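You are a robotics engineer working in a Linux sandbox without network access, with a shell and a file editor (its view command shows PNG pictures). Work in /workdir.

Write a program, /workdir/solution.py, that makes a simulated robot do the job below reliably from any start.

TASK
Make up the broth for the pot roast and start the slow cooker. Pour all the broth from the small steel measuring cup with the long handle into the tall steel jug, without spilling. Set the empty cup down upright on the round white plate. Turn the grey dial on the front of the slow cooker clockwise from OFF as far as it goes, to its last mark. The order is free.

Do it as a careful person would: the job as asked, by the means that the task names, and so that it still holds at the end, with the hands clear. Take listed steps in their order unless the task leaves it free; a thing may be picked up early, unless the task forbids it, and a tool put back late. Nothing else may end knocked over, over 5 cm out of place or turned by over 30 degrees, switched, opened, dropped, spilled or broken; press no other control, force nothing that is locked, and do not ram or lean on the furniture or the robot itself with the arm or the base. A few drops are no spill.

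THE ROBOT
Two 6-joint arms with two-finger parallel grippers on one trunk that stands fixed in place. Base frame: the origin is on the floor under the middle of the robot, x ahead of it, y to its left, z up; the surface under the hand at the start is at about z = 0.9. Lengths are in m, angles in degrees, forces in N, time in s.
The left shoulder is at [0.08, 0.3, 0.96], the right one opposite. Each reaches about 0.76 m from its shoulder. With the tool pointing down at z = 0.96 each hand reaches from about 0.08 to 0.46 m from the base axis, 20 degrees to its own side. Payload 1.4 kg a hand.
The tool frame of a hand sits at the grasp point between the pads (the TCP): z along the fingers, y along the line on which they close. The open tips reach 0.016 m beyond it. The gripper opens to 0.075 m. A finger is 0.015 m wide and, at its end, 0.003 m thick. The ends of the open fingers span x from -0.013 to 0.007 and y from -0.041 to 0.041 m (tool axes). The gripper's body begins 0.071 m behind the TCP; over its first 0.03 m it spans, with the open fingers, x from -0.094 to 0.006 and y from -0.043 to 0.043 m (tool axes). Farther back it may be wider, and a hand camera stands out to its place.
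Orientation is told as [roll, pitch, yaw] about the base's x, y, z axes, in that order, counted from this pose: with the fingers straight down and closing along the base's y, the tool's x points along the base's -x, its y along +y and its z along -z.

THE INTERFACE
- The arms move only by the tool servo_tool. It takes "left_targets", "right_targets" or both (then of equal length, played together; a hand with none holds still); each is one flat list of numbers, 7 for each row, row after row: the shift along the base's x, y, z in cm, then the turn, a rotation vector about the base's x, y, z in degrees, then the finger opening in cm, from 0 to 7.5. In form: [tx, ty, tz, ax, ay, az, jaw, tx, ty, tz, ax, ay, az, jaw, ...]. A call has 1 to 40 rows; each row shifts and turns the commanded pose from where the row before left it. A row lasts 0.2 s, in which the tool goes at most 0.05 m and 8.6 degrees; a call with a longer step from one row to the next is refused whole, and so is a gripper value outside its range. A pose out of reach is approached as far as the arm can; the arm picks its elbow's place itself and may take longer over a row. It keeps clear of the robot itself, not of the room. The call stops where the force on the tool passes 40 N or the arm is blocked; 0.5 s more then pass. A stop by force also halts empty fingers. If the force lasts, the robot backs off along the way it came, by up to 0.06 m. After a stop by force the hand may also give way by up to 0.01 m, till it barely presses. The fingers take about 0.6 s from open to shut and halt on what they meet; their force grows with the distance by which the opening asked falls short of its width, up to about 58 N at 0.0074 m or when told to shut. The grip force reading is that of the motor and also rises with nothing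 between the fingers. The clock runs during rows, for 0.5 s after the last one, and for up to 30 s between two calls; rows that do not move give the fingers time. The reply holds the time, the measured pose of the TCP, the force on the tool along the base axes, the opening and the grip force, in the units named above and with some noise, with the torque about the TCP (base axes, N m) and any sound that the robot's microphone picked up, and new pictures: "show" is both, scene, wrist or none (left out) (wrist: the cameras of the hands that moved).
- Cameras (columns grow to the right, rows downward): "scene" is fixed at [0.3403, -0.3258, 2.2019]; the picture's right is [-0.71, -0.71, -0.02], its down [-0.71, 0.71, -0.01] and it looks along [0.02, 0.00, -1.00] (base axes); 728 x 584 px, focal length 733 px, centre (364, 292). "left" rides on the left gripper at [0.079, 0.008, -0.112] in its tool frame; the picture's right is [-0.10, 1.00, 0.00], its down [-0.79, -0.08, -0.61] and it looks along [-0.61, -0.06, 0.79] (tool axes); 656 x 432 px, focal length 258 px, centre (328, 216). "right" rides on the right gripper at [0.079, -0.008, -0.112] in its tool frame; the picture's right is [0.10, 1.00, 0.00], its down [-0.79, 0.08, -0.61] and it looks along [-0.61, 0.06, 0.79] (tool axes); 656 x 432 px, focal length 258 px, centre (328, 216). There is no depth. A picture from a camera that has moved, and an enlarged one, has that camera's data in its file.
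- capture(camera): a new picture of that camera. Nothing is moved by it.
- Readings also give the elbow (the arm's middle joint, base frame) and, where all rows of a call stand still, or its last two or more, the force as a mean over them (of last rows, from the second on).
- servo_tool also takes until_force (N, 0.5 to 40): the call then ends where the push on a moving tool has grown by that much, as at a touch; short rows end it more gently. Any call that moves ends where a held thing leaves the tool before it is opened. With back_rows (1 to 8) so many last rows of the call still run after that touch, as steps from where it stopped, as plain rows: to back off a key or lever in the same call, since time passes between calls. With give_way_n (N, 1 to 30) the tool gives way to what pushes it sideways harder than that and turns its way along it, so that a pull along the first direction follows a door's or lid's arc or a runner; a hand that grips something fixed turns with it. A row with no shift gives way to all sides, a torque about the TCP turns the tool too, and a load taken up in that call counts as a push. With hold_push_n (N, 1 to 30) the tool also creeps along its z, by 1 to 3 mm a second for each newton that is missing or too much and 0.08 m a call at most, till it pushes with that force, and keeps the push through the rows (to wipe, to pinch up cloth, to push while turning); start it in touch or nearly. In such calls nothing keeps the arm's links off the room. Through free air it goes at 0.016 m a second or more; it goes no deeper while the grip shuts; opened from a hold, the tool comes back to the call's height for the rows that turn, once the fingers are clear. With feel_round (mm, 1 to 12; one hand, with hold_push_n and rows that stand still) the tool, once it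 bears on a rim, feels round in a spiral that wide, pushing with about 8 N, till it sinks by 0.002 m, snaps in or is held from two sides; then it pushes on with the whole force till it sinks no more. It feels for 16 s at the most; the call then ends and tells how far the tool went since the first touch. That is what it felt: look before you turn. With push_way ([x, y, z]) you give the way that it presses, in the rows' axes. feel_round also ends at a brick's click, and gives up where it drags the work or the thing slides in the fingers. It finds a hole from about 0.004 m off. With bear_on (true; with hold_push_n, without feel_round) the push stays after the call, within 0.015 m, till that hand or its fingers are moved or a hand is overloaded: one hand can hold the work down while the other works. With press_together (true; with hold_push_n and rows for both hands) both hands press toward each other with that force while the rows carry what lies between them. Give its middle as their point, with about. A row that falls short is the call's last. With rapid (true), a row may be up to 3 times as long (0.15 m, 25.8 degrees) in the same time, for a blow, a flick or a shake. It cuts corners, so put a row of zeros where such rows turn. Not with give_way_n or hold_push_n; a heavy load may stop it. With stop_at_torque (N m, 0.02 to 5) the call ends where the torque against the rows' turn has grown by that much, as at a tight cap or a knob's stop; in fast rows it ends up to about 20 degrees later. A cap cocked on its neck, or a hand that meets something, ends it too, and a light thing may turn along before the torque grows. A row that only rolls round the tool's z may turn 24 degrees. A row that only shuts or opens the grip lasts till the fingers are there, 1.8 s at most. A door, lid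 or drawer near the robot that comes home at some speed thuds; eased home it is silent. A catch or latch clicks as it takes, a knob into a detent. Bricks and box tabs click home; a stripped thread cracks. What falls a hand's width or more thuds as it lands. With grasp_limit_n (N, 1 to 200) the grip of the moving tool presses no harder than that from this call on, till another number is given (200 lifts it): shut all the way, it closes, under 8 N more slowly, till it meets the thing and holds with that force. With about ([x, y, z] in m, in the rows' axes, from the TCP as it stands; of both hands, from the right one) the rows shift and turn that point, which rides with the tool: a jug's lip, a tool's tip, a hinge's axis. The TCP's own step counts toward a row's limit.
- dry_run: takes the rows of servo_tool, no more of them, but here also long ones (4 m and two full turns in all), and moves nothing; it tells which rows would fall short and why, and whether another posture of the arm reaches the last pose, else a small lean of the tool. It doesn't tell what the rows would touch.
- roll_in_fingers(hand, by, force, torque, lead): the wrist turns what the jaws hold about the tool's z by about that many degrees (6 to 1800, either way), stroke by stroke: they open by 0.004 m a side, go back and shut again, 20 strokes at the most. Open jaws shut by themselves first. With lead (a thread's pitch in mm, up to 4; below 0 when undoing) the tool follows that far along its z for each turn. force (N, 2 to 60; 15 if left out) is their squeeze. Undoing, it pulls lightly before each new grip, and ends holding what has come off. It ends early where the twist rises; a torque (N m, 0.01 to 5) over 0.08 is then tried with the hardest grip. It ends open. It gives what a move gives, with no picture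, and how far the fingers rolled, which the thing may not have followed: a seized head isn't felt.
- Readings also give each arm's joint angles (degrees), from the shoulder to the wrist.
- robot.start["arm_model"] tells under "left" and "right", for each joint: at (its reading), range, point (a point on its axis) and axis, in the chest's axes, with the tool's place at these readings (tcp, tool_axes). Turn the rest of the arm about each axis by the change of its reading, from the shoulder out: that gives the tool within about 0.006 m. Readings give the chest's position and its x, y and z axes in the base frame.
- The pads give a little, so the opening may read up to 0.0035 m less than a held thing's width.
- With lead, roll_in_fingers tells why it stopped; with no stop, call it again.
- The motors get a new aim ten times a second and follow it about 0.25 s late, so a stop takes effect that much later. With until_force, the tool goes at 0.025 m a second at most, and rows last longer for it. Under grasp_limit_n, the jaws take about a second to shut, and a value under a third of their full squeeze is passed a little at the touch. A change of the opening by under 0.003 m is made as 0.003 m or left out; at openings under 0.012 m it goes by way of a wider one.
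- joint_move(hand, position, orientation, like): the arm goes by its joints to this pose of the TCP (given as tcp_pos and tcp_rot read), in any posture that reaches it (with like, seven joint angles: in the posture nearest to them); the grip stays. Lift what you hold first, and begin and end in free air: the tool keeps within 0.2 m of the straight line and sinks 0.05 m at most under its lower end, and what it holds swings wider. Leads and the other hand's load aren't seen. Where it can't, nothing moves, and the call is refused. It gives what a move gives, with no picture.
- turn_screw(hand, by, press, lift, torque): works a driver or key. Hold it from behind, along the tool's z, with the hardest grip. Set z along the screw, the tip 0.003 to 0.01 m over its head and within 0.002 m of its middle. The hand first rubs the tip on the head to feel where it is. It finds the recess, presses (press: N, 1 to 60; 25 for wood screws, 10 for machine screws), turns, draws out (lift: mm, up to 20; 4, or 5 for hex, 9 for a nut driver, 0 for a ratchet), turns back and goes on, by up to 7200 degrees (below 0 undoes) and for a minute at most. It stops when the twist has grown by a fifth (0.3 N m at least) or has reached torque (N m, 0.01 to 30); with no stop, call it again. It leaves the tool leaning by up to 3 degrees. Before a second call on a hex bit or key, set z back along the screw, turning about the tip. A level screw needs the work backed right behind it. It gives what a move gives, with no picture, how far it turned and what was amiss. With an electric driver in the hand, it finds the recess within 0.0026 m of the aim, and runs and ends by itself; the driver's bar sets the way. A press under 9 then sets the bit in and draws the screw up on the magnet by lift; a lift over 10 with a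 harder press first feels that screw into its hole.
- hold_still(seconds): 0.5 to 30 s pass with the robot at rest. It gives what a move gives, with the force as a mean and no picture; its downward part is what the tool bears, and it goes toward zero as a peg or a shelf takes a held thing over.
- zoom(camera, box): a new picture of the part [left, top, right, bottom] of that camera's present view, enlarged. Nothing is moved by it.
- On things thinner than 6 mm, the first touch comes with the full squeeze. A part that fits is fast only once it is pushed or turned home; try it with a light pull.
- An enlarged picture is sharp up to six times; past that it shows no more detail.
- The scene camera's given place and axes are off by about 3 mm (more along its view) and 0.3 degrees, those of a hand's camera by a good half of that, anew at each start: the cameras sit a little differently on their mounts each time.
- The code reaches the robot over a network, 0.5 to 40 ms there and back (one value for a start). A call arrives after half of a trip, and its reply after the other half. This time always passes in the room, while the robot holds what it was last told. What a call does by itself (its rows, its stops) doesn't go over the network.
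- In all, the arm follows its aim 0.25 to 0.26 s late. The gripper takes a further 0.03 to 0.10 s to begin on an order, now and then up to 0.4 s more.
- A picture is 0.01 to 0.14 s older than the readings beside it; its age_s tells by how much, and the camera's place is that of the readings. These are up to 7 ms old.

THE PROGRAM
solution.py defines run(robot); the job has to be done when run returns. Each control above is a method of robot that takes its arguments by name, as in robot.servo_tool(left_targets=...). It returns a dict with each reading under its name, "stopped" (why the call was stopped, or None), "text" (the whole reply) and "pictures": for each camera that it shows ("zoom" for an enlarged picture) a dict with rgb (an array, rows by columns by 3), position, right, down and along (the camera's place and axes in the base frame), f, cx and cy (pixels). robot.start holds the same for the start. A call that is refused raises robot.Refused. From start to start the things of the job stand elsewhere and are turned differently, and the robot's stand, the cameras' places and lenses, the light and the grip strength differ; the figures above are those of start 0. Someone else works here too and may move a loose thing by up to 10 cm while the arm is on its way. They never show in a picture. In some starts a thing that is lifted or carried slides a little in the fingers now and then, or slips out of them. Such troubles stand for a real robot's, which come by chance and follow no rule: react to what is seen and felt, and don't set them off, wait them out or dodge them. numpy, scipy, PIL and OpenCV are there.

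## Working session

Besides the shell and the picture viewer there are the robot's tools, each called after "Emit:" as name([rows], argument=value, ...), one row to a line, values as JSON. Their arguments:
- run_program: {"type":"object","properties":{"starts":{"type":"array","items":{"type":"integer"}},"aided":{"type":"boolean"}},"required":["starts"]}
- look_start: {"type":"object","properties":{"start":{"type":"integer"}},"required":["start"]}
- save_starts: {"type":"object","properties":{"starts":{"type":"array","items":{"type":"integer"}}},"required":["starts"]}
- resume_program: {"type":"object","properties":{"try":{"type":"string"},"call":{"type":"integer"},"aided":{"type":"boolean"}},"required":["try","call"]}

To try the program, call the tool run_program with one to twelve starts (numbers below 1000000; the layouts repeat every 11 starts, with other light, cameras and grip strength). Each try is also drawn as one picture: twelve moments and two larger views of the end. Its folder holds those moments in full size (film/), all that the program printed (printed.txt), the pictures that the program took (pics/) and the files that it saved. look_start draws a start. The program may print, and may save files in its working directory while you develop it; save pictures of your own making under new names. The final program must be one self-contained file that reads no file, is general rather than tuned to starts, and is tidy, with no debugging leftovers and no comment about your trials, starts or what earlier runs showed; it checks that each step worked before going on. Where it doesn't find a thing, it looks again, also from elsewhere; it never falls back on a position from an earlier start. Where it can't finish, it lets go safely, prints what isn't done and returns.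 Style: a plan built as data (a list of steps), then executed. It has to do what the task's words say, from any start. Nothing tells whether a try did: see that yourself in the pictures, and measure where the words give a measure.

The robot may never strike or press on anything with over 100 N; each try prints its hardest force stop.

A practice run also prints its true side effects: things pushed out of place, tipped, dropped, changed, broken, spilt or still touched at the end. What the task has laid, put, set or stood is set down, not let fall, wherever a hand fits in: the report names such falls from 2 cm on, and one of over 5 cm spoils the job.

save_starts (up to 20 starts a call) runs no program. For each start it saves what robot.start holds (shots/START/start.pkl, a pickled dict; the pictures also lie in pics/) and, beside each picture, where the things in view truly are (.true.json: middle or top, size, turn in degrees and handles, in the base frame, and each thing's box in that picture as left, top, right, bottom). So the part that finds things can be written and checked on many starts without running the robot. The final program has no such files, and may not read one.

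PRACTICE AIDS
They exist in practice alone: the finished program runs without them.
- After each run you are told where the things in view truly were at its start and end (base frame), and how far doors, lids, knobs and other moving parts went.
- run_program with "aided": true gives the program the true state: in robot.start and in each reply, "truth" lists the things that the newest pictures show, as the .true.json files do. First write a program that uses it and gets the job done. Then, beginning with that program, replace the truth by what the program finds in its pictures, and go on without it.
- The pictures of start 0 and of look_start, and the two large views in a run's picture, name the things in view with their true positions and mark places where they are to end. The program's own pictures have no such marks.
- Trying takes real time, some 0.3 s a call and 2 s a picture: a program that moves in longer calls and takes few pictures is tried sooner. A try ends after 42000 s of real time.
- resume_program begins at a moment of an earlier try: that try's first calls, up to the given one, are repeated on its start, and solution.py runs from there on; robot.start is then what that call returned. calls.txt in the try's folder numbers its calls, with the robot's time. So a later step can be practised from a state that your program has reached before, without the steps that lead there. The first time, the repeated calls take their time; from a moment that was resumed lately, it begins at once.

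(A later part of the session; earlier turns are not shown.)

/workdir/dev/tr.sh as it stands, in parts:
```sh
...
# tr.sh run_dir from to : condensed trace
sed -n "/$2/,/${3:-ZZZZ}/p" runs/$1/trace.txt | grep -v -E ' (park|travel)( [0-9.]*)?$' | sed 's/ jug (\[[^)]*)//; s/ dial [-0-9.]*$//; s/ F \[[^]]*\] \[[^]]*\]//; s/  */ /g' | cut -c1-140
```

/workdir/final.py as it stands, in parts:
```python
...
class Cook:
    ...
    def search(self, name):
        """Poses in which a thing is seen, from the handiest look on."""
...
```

```bash
cd /workdir; sed -n '/STEP make/,$p' runs/020_start5/trace.txt | grep -v -E ' (park|travel)( [0-9.]*)?$' | sed 's/ cup (\[[^)]*)//; s/ dial [-0-9.]*$//; s/  */ /g; s/; the commanded.*//' | cut -c1-175 | head -75
```

```text
 0.0 STEP make room in front of the dial
 0.0 locate jug
 0.0 pic p06_sz # 6 jug ([0.631, -0.182, 0.964], -44.0, 0)
 0.0 jug [ 0.639 -0.188 1.027] yaw 136 merit 0.66
 0.0 safest reach the dial: right risk 0.49 cost 0.49 lean 70 at [-0.028 -0. 0.003]
 0.0 safest move the jug aside: right risk 0.28 cost 0.71 lean 54 at [-0.047 0.024 -0.012]
 0.0 move_jug
 0.0 safest move the jug: right risk 0.28 cost 0.32 lean 54 at [-0.047 0.024 -0.012]
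 127.3 r # 7 17 [ 0.524 -0.238 1.126] err [-1. -3. 4.] [ 0.8 -0.5 -0.4] gap 0.045 0.0 F [0.2, 0.5, -0.3] [0.02, -0.05, -0.12] 
 127.3 confirm jug
 127.3 pic p07_sz # 8 jug ([0.631, -0.182, 0.964], -44.0, 0)
 127.3 jug [ 0.639 -0.187 1.027] yaw 136 merit 0.61
 127.3 pic p08_r # 9 jug ([0.631, -0.182, 0.964], -44.0, 0)
 127.3 sight merit 0.64 shift [ 4.575 -7.733 16.796] turn [ 2.2 -2.1 0.1]
 127.3 learn [ 0.8 0.6 0.6 0.9 0.8 -0.6] [ 1. 4. -0.]
 129.6 r # 10 7 [ 0.622 -0.242 1.073] err [-2. 2. -1.] [-0.4 0.5 0. ] gap 0.045 0.1 F [-3.0, 0.6, -1.9] [0.01, 0.08, -0.06] 
 130.3 r # 11 1 [ 0.623 -0.244 1.073] err [-1. -0. -0.] [-0.1 0.3 -0. ] gap 0.045 0.0 F [-9.4, 0.2, -6.2] [-0.02, 0.0, -0.03] 
 132.8 r # 12 10 [ 0.656 -0.239 1.021] err [-0. -1. 6.] [-0.1 -0.6 0.1] gap 0.045 0.2 F [-3.7, -1.2, -0.1] [-0.01, 0.11, 0.04] 
 133.6 r # 13 1 [ 0.657 -0.239 1.018] err [ 1. -0. 3.] [-0.1 -0.4 0.2] gap 0.045 0.0 F [0.9, -0.5, 2.9] [-0.04, 0.05, 0.02] 
 134.3 r # 14 1 [ 0.657 -0.238 1.014] err [ 1. 0. -1.] [-0.1 -0.1 -0.1] gap 0.045 0.2 F [-0.6, 0.1, 0.8] [0.0, -0.01, 0.06] 
 135.6 r # 15 3 [ 0.656 -0.235 1.012] err [-0. 3. -3.] [0.7 0.3 0.2] gap 0.0074 54.0 F [-5.0, -0.9, 0.2] [0.24, 0.03, 0.19] 
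 137.1 r # 16 5 [ 0.652 -0.236 1.016] err [ -5. 2. -24.] [ 0.6 3.2 -0.3] gap 0.0065 54.2 F [-8.1, -0.8, -6.7] [0.23, -0.08, 0.03] 
 137.1 TRUE jug [0.631, -0.18, 0.965] y-48.0 t1 foot [0.898, 1.031]
 138.4 r # 17 4 [ 0.651 -0.238 1.02 ] err [ -6. 0. -21.] [-0.7 3.7 0.2] gap 0.0065 53.6 F [-3.4, -1.1, -5.7] [0.05, -0.17, -0.01] 
 138.4 TRUE jug [0.63, -0.182, 0.965] y-47.0 t3 foot [0.897, 1.033]
 139.8 r # 18 4 [ 0.653 -0.241 1.023] err [ -4. -3. -18.] [-1.6 3.8 0.1] gap 0.0065 53.6 F [-4.0, 0.1, -8.6] [-0.08, -0.1, 0.07] 
 139.8 TRUE jug [0.631, -0.187, 0.966] y-47.0 t4 foot [0.896, 1.036]
 140.9 r # 19 3 [ 0.659 -0.243 1.025] err [ 2. -5. -16.] [-1.4 2. -0.2] gap 0.0065 54.2 F [8.2, -0.4, -3.5] [-0.26, 0.05, 0.05] 
 140.9 TRUE jug [0.64, -0.189, 0.966] y-48.0 t5 foot [0.895, 1.036]
 142.1 r # 20 3 [ 0.659 -0.24 1.027] err [ 2. -2. -14.] [-0.9 1.2 -0.6] gap 0.0065 54.3 F [11.8, 0.6, -3.6] [-0.42, -0.06, 0.03] 
 142.1 TRUE jug [0.641, -0.188, 0.967] y-48.0 t5 foot [0.897, 1.037]
 143.2 r # 21 3 [ 0.659 -0.239 1.036] err [ 2. -1. -4.] [-0.3 0.5 -0.8] gap 0.0065 53.0 F [-4.8, -1.4, -11.8] [-0.42, -0.07, 0.03] 
 143.2 TRUE jug [0.642, -0.187, 0.978] y-49.0 t5 foot [0.907, 1.048]
 144.4 r # 22 1 [ 0.648 -0.243 1.018] err [ -9. -5. -23.] [-0.9 4.7 -0.7] gap 0.0065 54.1 F [-3.0, -2.7, -0.9] [0.08, 0.42, 0.12] stopped in row 1 (right hand): the arm was bl
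 144.4 TROUBLE move_jug the right arm was stopped: stopped in row 1 (right hand): the arm was blocked
 144.4 recover
 144.4 put_down
 145.6 r # 23 3 [ 0.644 -0.244 1.02 ] err [ -5. -0. -10.] [0. 2.2 0.2] gap 0.0062 53.5 F [8.8, -1.1, 3.5] [-0.05, 0.65, 0.18] stops so far: 1
 145.6 TRUE jug [0.626, -0.19, 0.965] y-49.0 t3 foot [0.896, 1.034]
 146.5 r # 24 2 [ 0.644 -0.244 1.02 ] err [ -5. -0. -10.] [0. 2.2 0.2] gap 0.0062 54.2 F [0.2, -0.7, -0.5] [-0.1, 0.59, 0.1] stops so far: 1
 146.5 TRUE jug [0.626, -0.19, 0.965] y-49.0 t3 foot [0.896, 1.034]
 147.4 r # 25 2 [ 0.646 -0.242 1.022] err [-3. 1. -8.] [-0.4 1.5 0.3] gap 0.0062 54.0 F [-5.8, -0.7, -5.4] [-0.19, 0.26, 0.08] stops so far: 1
 147.4 TRUE jug [0.63, -0.19, 0.966] y-49.0 t5 foot [0.895, 1.036]
 149.0 r # 26 5 [ 0.645 -0.244 1.02 ] err [-5. -1. 0.] [-0.1 0.9 0.4] gap 0.0062 53.7 F [-1.5, -1.4, 0.8] [-0.01, 0.69, 0.31] stops so far: 1
 149.0 TRUE jug [0.629, -0.191, 0.966] y-49.0 t5 foot [0.895, 1.037]
 149.7 r # 27 1 [ 0.644 -0.244 1.02 ] err [-5. -1. 5.] [-0. 0.7 0.5] gap 0.0062 54.0 F [6.0, -1.2, 6.4] [0.02, 0.96, 0.31] stops so far: 1
 149.7 TRUE jug [0.629, -0.191, 0.966] y-49.0 t5 foot [0.895, 1.038]
 150.4 r # 28 1 [ 0.644 -0.244 1.02 ] err [-5. -1. 10.] [-0. 0.2 0.4] gap 0.0062 54.3 F [3.3, -1.2, 7.0] [0.01, 1.0, 0.33] stops so far: 1
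 150.4 TRUE jug [0.628, -0.191, 0.966] y-49.0 t5 foot [0.894, 1.038]
 151.2 r # 29 1 [ 0.644 -0.244 1.02 ] err [-6. -1. 4.] [-0. 0.3 0.4] gap 0.0062 54.0 F [-9.4, -1.2, -1.3] [-0.06, 0.51, 0.21] stops so far: 1
 151.2 TRUE jug [0.628, -0.191, 0.966] y-49.0 t5 foot [0.894, 1.038]
 151.2 let_go
 152.5 r # 30 3 [ 0.655 -0.243 1.033] err [ 6. 0. 18.] [ 0.5 -3.3 0.3] gap 0.0453 0.1 F [-4.8, -1.5, -2.4] [-0.07, 0.08, 0.01] stops so far: 1
 152.5 TRUE jug [0.632, -0.192, 0.964] y-49.0 t0 foot [0.9, 1.028]
 155.2 r # 31 11 [ 0.613 -0.246 1.078] err [8. 5. 0.] [ 0.3 -1.2 0.1] gap 0.0453 0.1 F [5.8, 0.8, 2.6] [-0.02, -0.07, -0.04] stops so far: 1
 155.2 TRUE jug [0.632, -0.192, 0.964] y-49.0 t0 foot [0.9, 1.028]
 156.2 r # 32 2 [ 0.608 -0.246 1.121] err [3. 5. 9.] [ 0.4 -2. 0.1] gap 0.0453 0.1 F [-7.5, -0.4, -5.0] [-0.05, -0.1, 0.0] stops so far: 1
 156.2 TRUE jug [0.632, -0.192, 0.964] y-49.0 t0 foot [0.9, 1.028]
 160.6 r # 33 19 [ 0.182 -0.489 1.14 ] err [12. 2. 20.] [-1.4 -4.6 0.5] gap 0.0453 0.2 F [0.6, -0.2, -1.2] [-0.07, -0.02, 0.05] stops so far: 1
 160.6 locate jug
 160.6 pic p09_sz # 34 jug ([0.632, -0.192, 0.964], -49.0, 0)
 160.6 jug [ 0.639 -0.2 1.027] yaw 130 merit 0.66
 160.6 safest reach the dial: right risk 0.49 cost 0.49 lean 70 at [-0.028 -0. 0.003]
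 160.6 safest move the jug aside: right risk 0.30 cost 0.73 lean 54 at [-0.052 0.011 -0.012]
 160.6 move_jug
 160.6 safest move the jug: right risk 0.30 cost 0.32 lean 54 at [-0.052 0.011 -0.012]
 166.6 r # 35 18 [ 0.577 -0.222 1.146] err [ 9. 3. 24.] [ 1.9 -4.2 -0.3] gap 0.0453 0.1 F [-6.8, -1.2, -2.4] [0.0, -0.02, -0.02] stops so far: 1
 166.6 confirm jug
 166.6 pic p10_sz # 36 jug ([0.632, -0.192, 0.964], -49.0, 0)
 166.6 jug [ 0.639 -0.198 1.027] yaw 130 merit 0.48
 166.6 pic p11_r # 37 jug ([0.632, -0.192, 0.964], -49.0, 0)
 166.6 sight merit 0.70 shift [ 3.909 -3.642 15.37 ] turn [ 2.2 -2.1 -0.9]
 166.6 learn [ 0.5 0.6 0.6 1. 0.2 -1.5] [ 1. 2. -0.]
 168.7 r # 38 6 [ 0.633 -0.256 1.073] err [-0. 2. -0.] [ 0.1 -0. 0.4] gap 0.0453 0.0 F [4.5, 0.8, 4.0] [0.01, 0.13, -0.11] stops so far: 1
 171.2 r # 39 10 [ 0.665 -0.245 1.02 ] err [1. 1. 5.] [-0. -0.6 0.9] gap 0.0453 0.2 F [-1.8, -0.3, 2.3] [-0.02, 0.04, 0.13] stops so far: 1
```

```bash
cd /workdir && python3 - <<'EOF'
import re,numpy as np
L=[l for l in open('runs/020_start5/trace.txt')]
np.set_printoptions(suppress=True,precision=1,linewidth=200)
def parse(l):
    m=re.search(r'r # (\d+) (\d+) \[(.*?)\] err \[(.*?)\] \[(.*?)\] gap (\S+) (\S+) F \[(.*?)\]',l)
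    return m and dict(n=int(m[1]),rows=int(m[2]),p=np.array(m[3].split(),float),e=np.array((m[4]+' '+m[5]).split(),float),gap=float(m[6]),F=m[8],stop='blocked' in l)
on=False
for l in L:
    d=parse(l)
    if 'TRUE' in l: last=l.split('TRUE')[1].strip()
    if not d: continue
    if not on and d['gap']<.012 and d['rows']==3 and prev['gap']>.04: on=True;W=np.zeros(6);k=0;hist=[]
    elif on:
        if d['stop']: print('#',d['n'],'rows',d['rows'],'after',k,'at',prev['p'],'windup',W,'last err',prev['e'][:3],hist,last[4:]);on=False
        else: k+=1;W=W-d['e'];hist.append(int(d['e'][2]))
    prev=d
EOF
grep -h "joint angles" -r runs/020_start5/printed.txt | head -2; head -c 600 runs/020_start5/calls.txt | tail -c 200; cat dev/kin.py | head -40
```

```text
# 22 rows 1 after 6 at [ 0.7 -0.2  1. ] windup [  9.    9.   97.    4.3 -14.4   1.6] last err [ 2. -1. -4.] [-24, -21, -18, -16, -14, -4] [0.642, -0.187, 0.978] y-49.0 t5 foot [0.907, 1.048]
# 47 rows 3 after 3 at [ 0.7 -0.2  1. ] windup [ 15.    7.   61.    3.2 -10.2   0.8] last err [  0.  -3. -15.] [-24, -22, -15] [0.633, -0.194, 0.971] y-52.0 t2 foot [0.904, 1.038]
# 75 rows 2 after 5 at [ 0.7 -0.3  1. ] windup [ 10.    9.   78.    3.3 -11.7   1.7] last err [ 1. -3. -6.] [-25, -23, -21, -3, -6] [0.651, -0.197, 0.973] y-60.0 t10 foot [0.894, 1.052]
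# 97 rows 3 after 3 at [ 0.7 -0.3  1. ] windup [ 8.   1.  61.   1.5 -8.8  0.6] last err [ -6.  -3. -18.] [-23, -20, -18] [0.654, -0.198, 0.967] y-45.0 t4 foot [0.898, 1.035]
# 123 rows 3 after 4 at [ 0.7 -0.3  1. ] windup [  4.    0.   85.    1.7 -11.7   0.6] last err [ -4.  -2. -18.] [-24, -22, -21, -18] [0.654, -0.203, 0.966] y-50.0 t3 foot [0.898, 1.033]
# 149 rows 3 after 4 at [ 0.7 -0.3  1. ] windup [ 12.   -2.   79.    0.2 -12.4   0.9] last err [ -1.  -1. -15.] [-24, -20, -20, -15] [0.665, -0.21, 0.966] y-61.0 t5 foot [0.895, 1.036]
# 174 rows 3 after 4 at [ 0.7 -0.3  1. ] windup [ 10.    4.   86.    1.8 -13.5   1.1] last err [  2.  -1. -14.] [-26, -24, -22, -14] [0.671, -0.23, 0.97] y-64.0 t3 foot [0.901, 1.039]
# 205 rows 1 after 7 at [ 0.7 -0.3  1. ] windup [ 10.    6.   90.    2.5 -14.    0.5] last err [ 2.  0. -4.] [-22, -21, -20, -16, -3, -4, -4] [0.672, -0.233, 0.978] y-68.0 t4 foot [0.909, 1.048]
# 231 rows 2 after 4 at [ 0.7 -0.3  1. ] windup [ 19.    3.   69.    2.5 -13.1  -0.7] last err [  1.  -2. -10.] [-23, -19, -17, -10] [0.674, -0.241, 0.971] y-76.0 t5 foot [0.901, 1.042]
# 259 rows 1 after 6 at [ 0.7 -0.3  1. ] windup [ 12.    4.   84.    2.4 -14.6  -0.8] last err [ 3. -1. -6.] [-21, -19, -16, -10, -12, -6] [0.678, -0.244, 0.977] y-83.0 t5 foot [0.905, 1.048]
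# 290 rows 1 after 8 at [ 0.6 -0.3  1. ] windup [ 17.    1.   71.    2.6 -14.1  -0.4] last err [-3. -0.  3.] [-22, -20, -16, -11, -6, -4, 5, 3] [0.666, -0.253, 0.987] y-88.0 t2 foot [0.92, 1.054]
# 316 rows 2 after 4 at [ 0.6 -0.3  1. ] windup [ 20.    1.   75.    2.2 -15.1  -1.8] last err [ -0.  -2. -12.] [-24, -21, -18, -12] [0.656, -0.263, 0.972] y-86.0 t6 foot [0.9, 1.044]
s servo_tool
24 36.5 s servo_tool
25 37.9 s servo_tool
26 38.6 s servo_tool
27 41.7 s servo_tool
28 47.8 s servo_tool
29 47.8 s zoom
30 55.6 s servo_tool
31 55.6 s zoom
32 55.9 s capture
33 58.1 s serimport numpy as np
from scipy.spatial.transform import Rotation as Rot
DOWN=np.diag([-1.,1.,-1.])
Z=np.array([0,0,1.])
def unit(v):
    v=np.asarray(v,float); return v/np.linalg.norm(v,axis=-1,keepdims=True)
def rot(axis,deg): return Rot.from_rotvec(unit(axis)*np.radians(deg)).as_matrix()
def rpy(r): return Rot.from_euler('xyz',r,degrees=True).as_matrix()@DOWN
BASE={'left':np.array([.06,.3,.96]),'right':np.array([.06,-.3,.96])}
R0,L1,FA,FB,L4,L6,OFF=.02,.264,.245,.06,.074,.1663,.044
L2=np.hypot(FA,FB); BEND=np.arctan2(FB,FA)
LO=np.array([-140,-88,14,-88,-88,-118.]);HI=np.array([140,118,175,88,88,118.])
def ik(hand,p,R):
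    x,z=R[...,0],R[...,2]
    w=p-L6*z-OFF*x-BASE[hand]
    q1=np.arctan2(w[...,1],w[...,0])
    e=np.stack([np.cos(q1),np.sin(q1),0*q1],-1); n=np.stack([-np.sin(q1),np.cos(q1),0*q1],-1)
    zn=(z*n).sum(-1); q5=np.arcsin(np.clip(zn,-1,1))
    pitch=np.arctan2((z*e).sum(-1),z[...,2])%(2*np.pi)
    r=(w*e).sum(-1)-R0-L4*np.sin(pitch); h=w[...,2]-L4*np.cos(pitch)
    D=np.hypot(r,h)
    c=(D*D-L1*L1-L2*L2)/(2*L1*L2)
    g=np.arccos(np.clip(c,-1,1))
    q2=np.arctan2(r,h)-np.arctan2(L2*np.sin(g),L1+L2*np.cos(g))
    q3=g+BEND; q4=pitch-q2-q3
    x0=e*np.cos(pitch)[...,None]-Z*np.sin(pitch)[...,None]
    y0=np.cross(z,x0)
    q6=np.arctan2((x*y0).sum(-1),(x*x0).sum(-1))
    q=np.degrees(np.stack([q1,q2,q3,q4,q5,q6],-1))
    return q,L1+L2-D
def fk(hand,q,full=False):
    q=np.radians(np.asarray(q,float)); q1,q2,q3,q4,q5,q6=[q[...,i,None] for i in range(6)]
    e=np.concatenate([np.cos(q1),np.sin(q1),0*q1],-1); n=np.concatenate([-np.sin(q1),np.cos(q1),0*q1],-1)
    d=lambda a:e*np.sin(a)+Z*np.cos(a)
    s=BASE[hand]+R0*e; el=s+L1*d(q2); j4=el+L2*d(q2+q3-BEND); P=q2+q3+q4
    w=j4+L4*d(P); z=d(P)*np.cos(q5)+n*np.sin(q5); x0=d(P+np.pi/2); y0=np.cross(z,x0)
    x=x0*np.cos(q6)+y0*np.sin(q6); y=np.cross(z,x)
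    p=w+L6*z+OFF*x; R=np.stack([x,y,z],-1)
    return (p,R,s,el,j4,w) if full else (p,R)
```

```bash
cd /workdir && ls && ls src dev runs && wc -l src/*.py && cat build.sh
```

```text
build.sh
dev
final.py
m.png
m0.png
m1.png
pics
runs
shots
solution.py
src
src_edge
start0
tab.py
dev:
col.py
e1.py
e2.py
e3.py
e4.py
e5.py
ed.py
fake.py
grid.py
grips.py
kin.py
m1.py
m2.py
mont.py
ov.py
p1.py
p2.py
p3.py
probe.py
s1.py
sv.py
t1.py
t2.py
t3.py
t4.py
tr.sh
trace.py
v1.py
v2.py
v3.py
v4.py
w_jug.py
watch.py
xlib.py

runs:
002_start1
003_start2
004_start2
009_start2
010_start2
011_start2
012_start2
013_start6
013_start9
014_start1
014_start2
014_start6
014_start9
015_start1
015_start13
016_start6
017_start6
018_start2
018_start6
019_start0
019_start3
019_start4
019_start5
020_start5

src:
a_geometry.py
b_vision.py
c_model.py
d_planning.py
e_motion.py
f_job.py
  133 src/a_geometry.py
  305 src/b_vision.py
  145 src/c_model.py
  305 src/d_planning.py
  113 src/e_motion.py
  387 src/f_job.py
 1388 total
#!/bin/sh
cd /workdir
for f in src/*.py; do cat $f; [ $f = src/f_job.py ] || echo; done > final.py
cat final.py "$@" > solution.py
python3 -c "import ast;ast.parse(open('/workdir/solution.py').read())"
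```

```bash
cd /workdir && cat src/a_geometry.py src/c_model.py
```

```text
"""Pour the broth into the jug, set the cup on the plate and turn the slow cooker to its last mark.

Things are found by matching their outlines in the pictures. Every move is checked against the
arm's reach and against the things on the counter before it is made. The job itself is the list
PLAN at the end of the file. Lengths are in metres and angles in degrees, in the base frame.
"""
import itertools
from dataclasses import dataclass, replace

import cv2
import numpy as np
from scipy import ndimage, optimize
from scipy.spatial.transform import Rotation

# ---------------------------------------------------------------------------- sizes

COUNTER = 0.9
CUP_R, CUP_H, HANDLE_END = 0.0385, 0.051, 0.125
JUG_R, JUG_H = 0.0525, 0.127
PLATE_R, PLATE_H, PLATE_FLOOR = 0.099, 0.02, 0.006
DIAL_Z, DIAL_R, DISC_TOP, RIB_TOP = 0.972, 0.021, 0.008, 0.024
DIAL_OFF, DIAL_LAST = -60.0, 60.0
CROCK_AT, CROCK_AXES, CROCK_TOP = (0.15, -0.042), (0.144, 0.173), 1.1

X, Y, Z = np.eye(3)
FINGERS_DOWN = np.diag([-1.0, 1.0, -1.0])


class Trouble(Exception):
    """A step did not work out."""


# ---------------------------------------------------------------------------- geometry

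def unit(v):
    return v / np.linalg.norm(v, axis=-1, keepdims=True)


def turn(axis, angle):
    """Rotation matrix (or a stack of them) about a unit axis."""
    a = np.radians(angle)[..., None, None]
    cross = np.cross(np.eye(3), axis)
    return np.eye(3) + np.sin(a) * cross + (1 - np.cos(a)) * (cross @ cross)


def rotvec(R):
    return Rotation.from_matrix(R).as_rotvec(degrees=True)


def from_rotvec(v):
    return Rotation.from_rotvec(v, degrees=True).as_matrix()


def heading(angle):
    a = np.radians(angle)
    return np.stack([np.cos(a), np.sin(a), 0 * a], -1)


def bearing(v):
    return np.degrees(np.arctan2(v[..., 1], v[..., 0]))


def wrap(angle):
    return (angle + 180.0) % 360.0 - 180.0


def flat(v):
    return v * np.array([1.0, 1.0, 0.0])


def tool_axes(lean, azimuth, roll=0.0):
    """The tool leaning from straight down toward an azimuth, then rolled about its own z."""
    return turn(Z, azimuth) @ turn(-Y, lean) @ FINGERS_DOWN @ turn(Z, roll)


class Pose:
    """A place and its axes, or a stack of them."""

    def __init__(self, p, R=np.eye(3)):
        shape = np.broadcast_shapes(np.shape(p)[:-1], np.shape(R)[:-2])
        self.p, self.R = np.broadcast_to(p, (*shape, 3)), np.broadcast_to(R, (*shape, 3, 3))

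    def __matmul__(self, other):
        return Pose(self.p + np.einsum('...ij,...j->...i', self.R, other.p), self.R @ other.R)

    def __getitem__(self, index):
        return Pose(self.p[index], self.R[index])

    def inverse(self):
        back = np.swapaxes(self.R, -1, -2)
        return Pose(-np.einsum('...ij,...j->...i', back, self.p), back)

    def shifted(self, by):
        return Pose(self.p + by, self.R)

    def moved(self, by):
        """The pose after a shift and a turn."""
        return Pose(self.p + by[:3], from_rotvec(by[3:]) @ self.R)

    def carry(self, points):
        return self.p[..., None, :] + points @ np.swapaxes(self.R, -1, -2)

    @property
    def yaw(self):
        return float(bearing(self.R[:, 0]))


def upright(p, yaw=0.0):
    return Pose(p, turn(Z, yaw))


def stack(poses):
    return Pose(np.array([pose.p for pose in poses]), np.array([pose.R for pose in poses]))


def difference(a, b):
    """The shift and the turn from pose a to pose b."""
    return np.r_[b.p - a.p, rotvec(b.R @ a.R.T)]


def apart(a, b):
    return np.linalg.norm(flat(a.p - b.p))


def between(a, b, pivot, step=0.035, sweep=7.5):
    """Poses along the way from a to b that swings round an upright axis, without a itself."""
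    first, last = (float(bearing(pose.p - pivot)) for pose in (a, b))
    near, far = upright(pivot, first).inverse() @ a, upright(pivot, last).inverse() @ b
    swing, spin = wrap(last - first), rotvec(far.R @ near.R.T)
    length = np.hypot(np.linalg.norm(far.p - near.p), np.radians(swing) * (near.p[0] + far.p[0]) / 2)
    count = int(np.ceil(max(1, length / step, np.linalg.norm(spin + swing * Z) / sweep)))
    return [upright(pivot, first + t * swing) @ Pose(near.p + t * (far.p - near.p), from_rotvec(t * spin) @ near.R)
            for t in np.arange(1, count + 1) / count]

# ---------------------------------------------------------------------------- the arms and what is in their way
# Bodies are sets of balls, N x 4: middle and radius.

SIDES = {'left': 1, 'right': -1}
SWIVEL = {side: np.array([0.06, 0.3 * sign, 0.96]) for side, sign in SIDES.items()}
SHOULDER, UPPER_ARM, FOREARM, WRIST, HAND, HAND_OFFSET = 0.02, 0.264, 0.2522, 0.074, 0.1663, 0.044
FOREARM_BEND = 13.8
JOINT_LOW = np.array([-140.0, -88.0, 0.0, -88.0, -88.0, -118.0])
JOINT_HIGH = np.array([140.0, 118.0, 175.0, 88.0, 88.0, 118.0])
TIP, WIDE_OPEN = 0.016, 0.075
HAND_CAMERA = Pose(np.array([0.079, 0, -0.112]), turn(-Y, 37.7))
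RISK_SCALE, TOO_RISKY = 0.008, 1.5


def balls(points, radius):
    return np.column_stack([points, np.full(len(points), radius)])


def can_balls(radius, height):
    return np.concatenate([balls(oval(radius - 0.003, radius - 0.003, (0, 0, -down), 14)[:, 0], 0.004)
                           for down in (0.004, height / 2, height - 0.004)])


NO_LOAD = np.zeros((0, 4))
HANDLE_BALLS = balls(np.linspace(0.06 * X, 0.118 * X, 4), 0.008)
CUP_BALLS = np.concatenate([can_balls(CUP_R, CUP_H), HANDLE_BALLS])
JUG_BALLS = np.concatenate([can_balls(JUG_R, JUG_H), balls([(0.09, 0, -down) for down in (0.025, 0.055, 0.085)], 0.009)])


def cup_in_hand(grip):
    return np.column_stack([grip.inverse().carry(CUP_BALLS[:, :3]), CUP_BALLS[:, 3]])


def hand_balls(jaw):
    parts = []
    for z, back in ((0.013, -0.014), (0.002, -0.02), (-0.01, -0.027), (-0.025, -0.037), (-0.04, -0.051), (-0.06, -0.076)):
        half = 0.0015 + 0.11 * (TIP - z)
        for side in (-1, 1):
            y = side * (jaw / 2 + half)
            parts.append(balls(np.linspace((back + half, y, z), (0.007 - half, y, z), 2 + int(-back / 0.03)), half))
    width = max(0.043, jaw / 2 + 0.022) - 0.013
    parts.append(balls([(x, y, -0.086) for x in (-0.081, -0.044, -0.006) for y in (-width, 0, width)], 0.016))
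    parts.append(balls([(-0.044, 0, z) for z in (-0.125, -0.16, -0.2)], 0.033))
    parts.append(balls([(x, 0, -0.124) for x in (0.01, 0.035, 0.06)], 0.009))
    parts.append(balls([(0.089, 0, -0.124)], 0.018))
    return np.concatenate(parts)


def posture(side, tool):
    """The joint angles for a tool pose, the reach that is left, and points along the arm."""
    x, z = tool.R[..., 0], tool.R[..., 2]
    wrist = tool.p - HAND * z - HAND_OFFSET * x
    out = unit(flat(wrist - SWIVEL[side]))

    def outward(v):
        return (v * out).sum(-1)

    def link(pitch):
        return out * np.sin(pitch)[..., None] + Z * np.cos(pitch)[..., None]

    pitch = np.arctan2(outward(z), z[..., 2]) % (2 * np.pi)
    shoulder, forearm_end = SWIVEL[side] + SHOULDER * out, wrist - WRIST * link(pitch)
    span = forearm_end - shoulder
    length = np.linalg.norm(span, axis=-1)
    bend = np.arccos(np.clip((length ** 2 - UPPER_ARM ** 2 - FOREARM ** 2) / (2 * UPPER_ARM * FOREARM), -1, 1))
    lift = np.arctan2(outward(span), span[..., 2]) - np.arctan2(FOREARM * np.sin(bend),
                                                                UPPER_ARM + FOREARM * np.cos(bend))
    unrolled = link(pitch + np.pi / 2)
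    angles = np.degrees(np.stack([
        np.arctan2(out[..., 1], out[..., 0]), lift, bend, pitch - lift - bend,
        np.arcsin(np.clip((z * np.cross(Z, out)).sum(-1), -1, 1)),
        np.arctan2((x * np.cross(z, unrolled)).sum(-1), (x * unrolled).sum(-1))], -1))
    elbow = shoulder + UPPER_ARM * link(lift)
    limbs = np.stack([forearm_end + share * (elbow - forearm_end) for share in (0, 0.25, 0.5, 0.75, 1)], -2)
    return angles + FOREARM_BEND * np.array([0, 0, 1, -1, 0, 0]), UPPER_ARM + FOREARM - length, limbs


def joint_effects(side, tool, point):
    """How a point on the tool shifts and turns for a degree at each joint."""
    x, z = tool.R[:, 0], tool.R[:, 2]
    wrist, limbs = tool.p - HAND * z - HAND_OFFSET * x, posture(side, tool)[2]
    across = unit(np.cross(Z, wrist - SWIVEL[side]))
    axes = np.array([Z, across, across, across, unit(np.cross(across, z)), z])
    pivots = np.array([SWIVEL[side], SWIVEL[side], limbs[-1], limbs[0], wrist, wrist])
    return np.hstack([np.radians(np.cross(axes, point - pivots)), axes]).T


def to_box(points, low, high):
    beyond = np.maximum(np.array(low) - points, points - np.array(high))
    return np.linalg.norm(np.maximum(beyond, 0), axis=-1) + np.minimum(beyond.max(-1), 0)


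def to_round(points, inner, outer):
    """The distance to an upright ring wall with its top at the origin."""
    radius, up = np.hypot(points[..., 0], points[..., 1]), points[..., 2]
    out = np.maximum(inner - radius, radius - outer)
    return np.hypot(np.maximum(out, 0), np.maximum(up, 0)) + np.minimum(np.maximum(out, up), 0)


def to_back(points):
    """The cooker, and beside it the back of the counter with its dishes and the board."""
    return np.minimum(to_box(points, (0, -2, -1), (2, 2, CROCK_TOP + 0.01 - DIAL_Z)),
                      to_box(points, (-0.07, 0.2, -1), (2, 2, COUNTER + 0.02 - DIAL_Z)))


SHAPES = {
    'cooker': to_back,
    'dial': lambda p: to_box(p, (-RIB_TOP, -DIAL_R, -DIAL_R), (0, DIAL_R, DIAL_R)),
    'jug': lambda p: np.minimum(to_round(p, JUG_R - 0.002, JUG_R),
                                to_box(p, (JUG_R, -0.007, -0.1), (0.098, 0.007, -0.008))),
    'cup': lambda p: np.minimum(to_round(p, -1, CUP_R), to_box(p, (0, -0.01, -0.003), (HANDLE_END, 0.01, 0))),
    'plate': lambda p: to_round(p, 0.6 * PLATE_R, PLATE_R),
}


def without(scene, *names):
    """A scene is a dict of poses by name."""
    return {name: pose for name, pose in scene.items() if name not in names}


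def danger(margin):
    return np.exp(-np.maximum(margin, -0.05) / RISK_SCALE)


def exposure(scene, middles, radii):
    """How near balls come to the counter and the things on it: 1 at a touch, less with room."""
    total = danger((middles[..., 2] - COUNTER - radii).min(-1))
    for name, pose in scene.items():
        total = total + danger((SHAPES[name](pose.inverse().carry(middles)) - radii).min(-1))
    return total


def body_risk(scene, body, pose):
    return exposure(scene, pose.carry(body[:, :3]), body[:, 3])


def arm_risk(scene, side, tool, jaw, load=NO_LOAD):
    """The same for an arm with its load, together with how near it comes to the ends of its reach."""
    angles, slack, limbs = posture(side, tool)
    spare = np.minimum(angles - JOINT_LOW, JOINT_HIGH - angles).min(-1)
    body = np.concatenate([hand_balls(jaw), load])
    middles = np.concatenate([tool.carry(body[:, :3]), limbs], -2)
    radii = np.concatenate([body[:, 3], np.full(limbs.shape[-2], 0.045)])
    return danger(slack - 0.003) + danger(0.002 * (spare - 2)) + exposure(scene, middles, radii)
```

```bash
cd /workdir && cat src/d_planning.py
```

```text
# ---------------------------------------------------------------------------- choosing how to do things
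# The planners try many ways at once and keep the one with the least risk.

CUP_JAW, JUG_JAW, DIAL_JAW = 0.036, 0.045, 0.036
HOVER, JUG_LIFT = 0.06, 0.027
DIAL_OVERTURN, DIAL_SQUEEZE, FULL_TILT = 12.0, 35, 112.0
# The fingers lie flat on and under the handle, with the cup on the side of the hand's camera.
CUP_GRIPS = [Pose(np.array([0.102, 0, -0.001]), tool_axes(90.0, 180.0 - sense * skew, 90.0 * sense))
             for sense in (-1, 1) for skew in range(-20, 121, 10)]


@dataclass(frozen=True)
class Option:
    """A way to do something: with which arm, the tool's pose on the thing, and the thing's poses."""
    risk: float
    cost: float
    side: str
    grip: Pose
    path: Pose


def best_of(risks, bother, side, grip, paths):
    costs = risks + np.ravel(bother)
    best = costs.argmin()
    return Option(risks[best], costs[best], side, grip, paths[best])


def safest(options, what):
    options = [option for option in options if option.risk < TOO_RISKY]
    if not options:
        raise Trouble(f'there is no safe way to {what}')
    return min(options, key=lambda option: option.cost)


def grid(*axes):
    """Every combination of the values, as columns that broadcast against a path."""
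    return [values.reshape(-1, 1).astype(float) for values in np.meshgrid(*axes, indexing='ij')]


def facing(side, point):
    return float(bearing(point - SWIVEL[side]))


def raised(pose, by):
    return pose.shifted(np.asarray(by)[..., None] * Z)


def backed(tool, by=HOVER):
    return tool.shifted(-by * tool.R[..., 2])


def withdrawn(tool):
    """A little up and back from where the tool is at work."""
    return raised(backed(tool, 0.04), 0.035)


def plan_route(scene, side, start, goal, jaw, load=NO_LOAD):
    """Poses along a way that goes up, across above everything, and down again."""
    def corner(pose, height, inward):
        back = unit(flat(pose.p - SWIVEL[side]))
        return pose.shifted(max(0.0, height - pose.p[2]) * Z - inward * back)

    routes = []
    for height, first, last in itertools.product((1.1, 1.14, 1.19), (0, 0.05, 0.1, 0.16), (0, 0.05, 0.1, 0.16)):
        corners = [start, corner(start, height, first), corner(goal, height, last), goal]
        way = [pose for a, b in zip(corners, corners[1:]) if np.abs(difference(a, b)).max() > 1e-6
               for pose in between(a, b, SWIVEL[side])] or [goal]
        risks = arm_risk(scene, side, stack(way), jaw, load)
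        routes.append((risks.max() + risks.mean() + 0.2 * (first + last + height), risks.max(), way))
    _, risk, way = min(routes, key=lambda route: route[0])
    if risk > max(TOO_RISKY, 1.5 * float(arm_risk(scene, side, start, jaw, load))):
        raise Trouble(f'the {side} arm has no free way')
    return way


def plan_park(scene, view, side, rank, grip=None):
    """A pose of rest that hides little from the scene camera; a higher rank gives another one.

    With a grip on the cup, the hand stays level.
    """
    swings = np.array([60.0, 90.0, 30.0, 115.0, 5.0] if grip is None else [60.0, 40.0, 20.0, 0.0, -20.0])
    azimuths = SIDES[side] * swings
    if grip is None:
        tools, load = Pose(SWIVEL[side] + 0.22 * heading(azimuths) + 0.16 * Z, tool_axes(42.0, azimuths)), NO_LOAD
    else:
        axes = (held_toward(grip, SWIVEL[side], azimuths) @ grip).R
        tools, load = Pose(SWIVEL[side] + 0.42 * heading(azimuths) + 0.15 * Z, axes), cup_in_hand(grip)
    body = np.concatenate([hand_balls(WIDE_OPEN), load])[:, :3]
    body = view.project(np.concatenate([tools.carry(body), posture(side, tools)[2]], -2))
    cost = 0.001 * np.abs(swings - 60) + arm_risk(without(scene, 'cup'), side, tools, WIDE_OPEN, load)
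    for pose in scene.values():
        apart = np.linalg.norm(body - view.project(pose.p), axis=-1).min(-1) / view.scale(pose.p)
        cost = cost + np.maximum(0.22 - apart, 0) * 5
    return tools[np.argsort(cost)[rank]]


def plan_look(scene, side, points, tool, jaw):
    """A pose near the tool's from which the hand's camera looks well down on these points."""
    dip, height, back, over = grid((0, 10, 20, 30), np.arange(0.075, 0.16, 0.02), np.arange(0, 0.16, 0.025), (0, 0.5, 1, 1.5))
    middle, forward = points.mean(0), unit(flat(tool.R[:, 2]))
    tools = Pose(middle + (1 - over) * flat(tool.p - middle) + height * Z - back * forward,
                 turn(np.cross(Z, forward), dip[:, 0]) @ tool.R)
    cameras = tools @ HAND_CAMERA
    seen = cameras.inverse().carry(points)
    off_picture = (np.degrees(np.abs(np.arctan2(seen[..., :2], seen[..., 2:]))) - (30, 42)).max((1, 2))
    too_flat = 29 - np.degrees(np.arcsin(unit(cameras.p - middle)[:, 2]))
    poor = 0.05 * np.maximum(off_picture, 0) + 0.01 * np.maximum(too_flat, 0) ** 2
    bother = 3 * np.linalg.norm(tools.p - tool.p, axis=-1) + 0.005 * dip[:, 0]
    return tools[np.argmin(3 * arm_risk(scene, side, tools, jaw) + poor + bother)]


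def on_dial(cooker, angles):
    return cooker @ Pose(np.zeros(3), turn(X, angles))


def plan_dial(scene):
    """The fingers take the dial's rib with the hand tilted toward the pointer, which keeps the camera
    off the counter."""
    angles = np.r_[DIAL_OFF, np.linspace(DIAL_OFF, DIAL_LAST + DIAL_OVERTURN, 12), DIAL_LAST]
    away = np.r_[HOVER, np.zeros(12), HOVER]
    dials = on_dial(scene['cooker'], angles) @ Pose(-away[:, None] * X)
    options = []
    for side, tilt in itertools.product(SIDES, (17, 18.5, 20, 23, 26)):
        axes = tool_axes(90.0 - tilt, 0.0)
        grip = Pose(-0.012 * X - axes @ (-0.003, 0, TIP), axes)
        risk = arm_risk(without(scene, 'dial'), side, dials @ grip, DIAL_JAW).max()
        options.append(Option(risk, risk + 0.01 * abs(tilt - 20), side, grip, dials))
    return safest(options, 'reach the dial')


def jug_way(scene, goal):
    """The jug's poses on its way to a goal, if need be round the dial, and their risk."""
    jug, outward = scene['jug'], -scene['cooker'].R[:, 0]
    shares = np.linspace(0, 1, 9)
    ways = []
    for away in (0.0, 0.02, 0.04):
        places = jug.p + shares[:, None] * (goal.p - jug.p) + away * (shares % 1 > 0)[:, None] * outward
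        way = upright(places, jug.yaw + shares * wrap(goal.yaw - jug.yaw))
        ways.append((body_risk(without(scene, 'jug'), JUG_BALLS, raised(way, 0.04)).max() + 2 * away, way))
    return min(ways, key=lambda item: item[0])


def plan_jug_move(scene, goal):
    """The jug is pinched by its rim and moved to a goal. Gives each arm's option."""
    jug, rest = scene['jug'], without(scene, 'jug')
    crowding, way = jug_way(scene, goal)
    ends = way[[0, -1]]
    options = []
    for side in SIDES:
        swing, lean, flank = grid(np.arange(-40, 41, 10), (35, 42, 48, 54, 60), (-90, 90))
        azimuth = facing(side, (jug.p + goal.p) / 2) + swing - jug.yaw
        grips = Pose(JUG_R * heading(azimuth + flank) + 0.00015 * lean[..., None] * heading(azimuth) - 0.012 * Z,
                     tool_axes(lean, azimuth))
        tools = ends @ grips
        taking = np.max([arm_risk({**rest, 'jug': ends}, side, tool, JUG_JAW)
                         for tool in (tools, backed(tools, 0.03), withdrawn(tools))], (0, 2))
        carrying = arm_risk(rest, side, raised(way, JUG_LIFT) @ grips, 0.005).max(-1)
        bother = 0.002 * (np.abs(swing) + np.abs(lean - 45))
        best = best_of(np.maximum(taking, carrying) + crowding, bother, side, None, grips)
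        options.append(replace(best, grip=best.path[0], path=way))
    return options


def plan_room(scene, view):
    """A pose for the jug on a bare place beside the way to the dial, or None if it is not in the way."""
    dial, jug = plan_dial(without(scene, 'jug')), scene['jug']
    tools = dial.path @ dial.grip

    def hindrance(pose):
        return (arm_risk({'jug': pose}, dial.side, tools, DIAL_JAW) - arm_risk({}, dial.side, tools, DIAL_JAW)).max()

    def bother(pose):
        hidden = not view.sees(pose.carry(ring(JUG_R))).all()
        return 2 * apart(pose, jug) + hidden + 0.4 * clutter(view, pose.p)

    if hindrance(jug) < danger(0.02):
        return None
    places = scene['cooker'].carry(np.array([(-out, left, jug.p[2] - DIAL_Z) for out in (0.13, 0.165, 0.2)
                                             for left in np.arange(-0.33, 0.34, 0.03)]))
    goals = [Pose(place, jug.R) for place in places]
    return safest([replace(move, cost=move.cost + bother(goal)) for goal in goals if hindrance(goal) < danger(0.035)
                   for move in plan_jug_move(scene, goal)], 'move the jug aside').path[-1]


def dipped(tool):
    """A level tool pointed a little downward, which lifts the hand's body off the counter."""
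    return tool @ Pose(np.zeros(3), turn(X, 6.0 * tool.R[..., 2, 1]))


def cup_approach(tool):
    """The tool's poses on its way to a cup's handle: above, before and at it."""
    tool = dipped(tool)
    before = tool.shifted(-0.055 * unit(flat(tool.R[..., 2])))
    return [raised(before, HOVER), before, tool]


def grasp_risk(scene, side, grip, cups):
    """The risk of coming to the handle of cups that stand at these poses, or of leaving it."""
    return np.max([arm_risk({**scene, 'cup': cups}, side, tool, CUP_JAW) for tool in cup_approach(cups @ grip)], 0)


def held_toward(grip, place, azimuth):
    """The poses of a level cup for a tool that points toward an azimuth."""
    return upright(place, azimuth - bearing(grip.R[:, 2]))


def pouring(jug, grip, azimuth, tilt):
    """The cup's poses while the wrist rolls to tip it over.

    Some broth runs down the wall and drips off the bottom edge, so lip and bottom edge are both
    kept over the jug's mouth.
    """
    spout = unit(flat(grip.R[:, 0]))
    level = held_toward(grip, jug.p, azimuth)
    ahead = 0.5 * CUP_H * np.sin(np.radians(tilt)) - 0.011
    above = 0.02 + CUP_H * np.maximum(np.cos(np.radians(tilt)), 0)
    lip = Pose(ahead[:, None] * spout + above[:, None] * Z, turn(np.cross(Z, spout), tilt))
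    return level @ lip @ Pose(-CUP_R * spout)


def plan_pour(scene, side, grip):
    swing, = grid(np.arange(-70, 71, 10))
    cups = pouring(scene['jug'], grip, facing(side, scene['jug'].p) + swing, np.linspace(0, FULL_TILT, 29))
    risks = arm_risk(without(scene, 'cup'), side, cups[:, ::4] @ grip, 0.003)
    risks = risks + body_risk(without(scene, 'cup', 'jug'), CUP_BALLS, cups[:, ::4])
    return best_of(risks.max(-1), 0.001 * np.abs(swing), side, grip, cups)


def plan_serve(scene, side, grip):
    """The cup stands in the plate's middle, or a little toward the hand if that keeps it off the rim."""
    swing, aside = (column[:, 0] for column in grid(np.arange(-70, 71, 10), (0, 0.012)))
    middle = scene['plate'].p + (PLATE_FLOOR + CUP_H - PLATE_H) * Z
    toward_hand = unit(flat(grip.carry(np.array([[0, 0, -0.08]]))[0]))
    cups = held_toward(grip, middle, facing(side, middle) + swing) @ Pose(aside[:, None] * toward_hand)
    return best_of(grasp_risk(scene, side, grip, cups), 0.001 * np.abs(swing) + 10 * aside, side, grip, cups)


def plan_fetch(scene, full):
    """The arm and grip for the cup. The path is the pose in which the cup has to stand for that.

    After pouring, a cup that this grip can't get to the plate is set down and taken anew.
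    """
    cup = scene['cup']
    swings = np.arange(-180.0, 180.0, 10.0)
    cups = upright(cup.p, cup.yaw + swings)
    crowding = body_risk(without(scene, 'cup'), HANDLE_BALLS, cups)
    options = []
    for side, grip in itertools.product(SIDES, CUP_GRIPS):
        risks = grasp_risk(scene, side, grip, cups)
        if risks.min() < TOO_RISKY:
            serve = plan_serve(scene, side, grip)
            use = plan_pour(scene, side, grip) if full else serve
            risks = np.where(swings, ndimage.maximum_filter1d(risks, 3, mode='wrap') + crowding, risks)
            bother = np.where(swings, 0.8 + 0.001 * np.abs(swings), 0)
            best = best_of(risks, bother + use.cost + full * min(serve.cost, 1.3), side, grip, cups)
            options.append(replace(best, risk=max(best.risk, use.risk)))
    return safest(options, 'take the cup where it has to go')


def finger_pusher(axes):
    """The tool's pose from the middle of the shut fingers where they cross the handle's level."""
    ends = np.array([(x, y, TIP) for x in (0.007, -0.013) for y in (-0.003, 0.003)])
    runs = np.array([(x, y, -1.0) for x in (0.0, -0.53) for y in (-0.22, 0.22)])
    ends, runs = (Pose(np.zeros(3), axes).carry(points) for points in (ends, runs))
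    level = ends[..., 2].min(-1, keepdims=True) + 0.016
    corners = ends + runs * (np.maximum(level - ends[..., 2], 0) / np.maximum(runs[..., 2], 0.2))[..., None]
    return Pose(-flat(corners.mean(-2)) - level * Z, axes)


def plan_stroke(scene, target):
    """A push with the shut fingertips that swings the cup's handle toward a yaw. The path is the tool's."""
    cup, rest = scene['cup'], without(scene, 'cup')
    options = []
    for side, sense in itertools.product(SIDES, (-1, 1)):
        left = sense * (target - cup.yaw) % 360
        swept = body_risk(rest, HANDLE_BALLS, upright(cup.p, cup.yaw + sense * np.linspace(0, left, 20))).max()
        if swept > TOO_RISKY or np.linalg.norm(cup.p - SWIVEL[side]) > 0.85:
            continue
        full = left / np.ceil(left / 100)
        swing, lean, roll, out, lead, stroke = grid((-24, -12, 0, 12, 24), (30, 42, 52, 58, 63, 68), np.arange(-90, 91, 30),
                                                    (0.085, 0.1), (20, 25, 32), sorted({min(full, 40), full}))
        angles = cup.yaw + sense * (np.linspace(0, 1, 5) * (stroke - 14 + lead) - lead)
        axes = tool_axes(lean, facing(side, cup.p + 0.1 * heading(cup.yaw)) + swing, roll)
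        tools = Pose(cup.p + out[..., None] * heading(angles)) @ finger_pusher(axes)
        ahead = {**rest, 'cup': upright(cup.p, angles + sense * np.where(np.arange(5), 40, lead))}
        risks = swept + np.maximum(arm_risk(ahead, side, tools, 0.0).max(-1),
                                   arm_risk(scene, side, withdrawn(tools[:, [0, -1]]), 0.0).max(-1))
        bother = 0.001 * (np.abs(swing) + lean + 2 * max(left - 180, 0)) + 4 * (0.1 - out) + 0.2 * (stroke < full)
        options.append(best_of(risks, bother, side, None, tools))
    return safest(options, "swing the cup's handle")


def plan_rest(scene, side, grip, full):
    """A place on the counter for the held cup from which an arm can take it on."""
    rest = without(scene, 'cup')
    out, left, swing = (column[:, 0] for column in grid((0.17, 0.22), np.arange(-0.3, 0.61, 0.05), (-50, -25, 0, 25, 50)))
    places = scene['cooker'].carry(np.column_stack([-out, left, 0 * out + COUNTER + CUP_H - DIAL_Z]))
    cups = held_toward(grip, places, bearing(places - SWIVEL[side]) + swing)
    onward = [grasp_risk(rest, other, its_grip, cups) + (plan_pour if full else plan_serve)(scene, other, its_grip).cost
              for other, its_grip in itertools.product(SIDES, CUP_GRIPS[2::5])]
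    crowding = body_risk(rest, CUP_BALLS, raised(cups, 0.04))
    crowding = crowding + danger(np.linalg.norm(flat(places - scene['plate'].p), axis=-1) - PLATE_R - CUP_R - 0.01)
    risks = grasp_risk(rest, side, grip, cups) + crowding
    return safest([best_of(risks, 0.4 * np.minimum(np.min(onward, 0), 3), side, grip, cups)], 'set the cup down')
```

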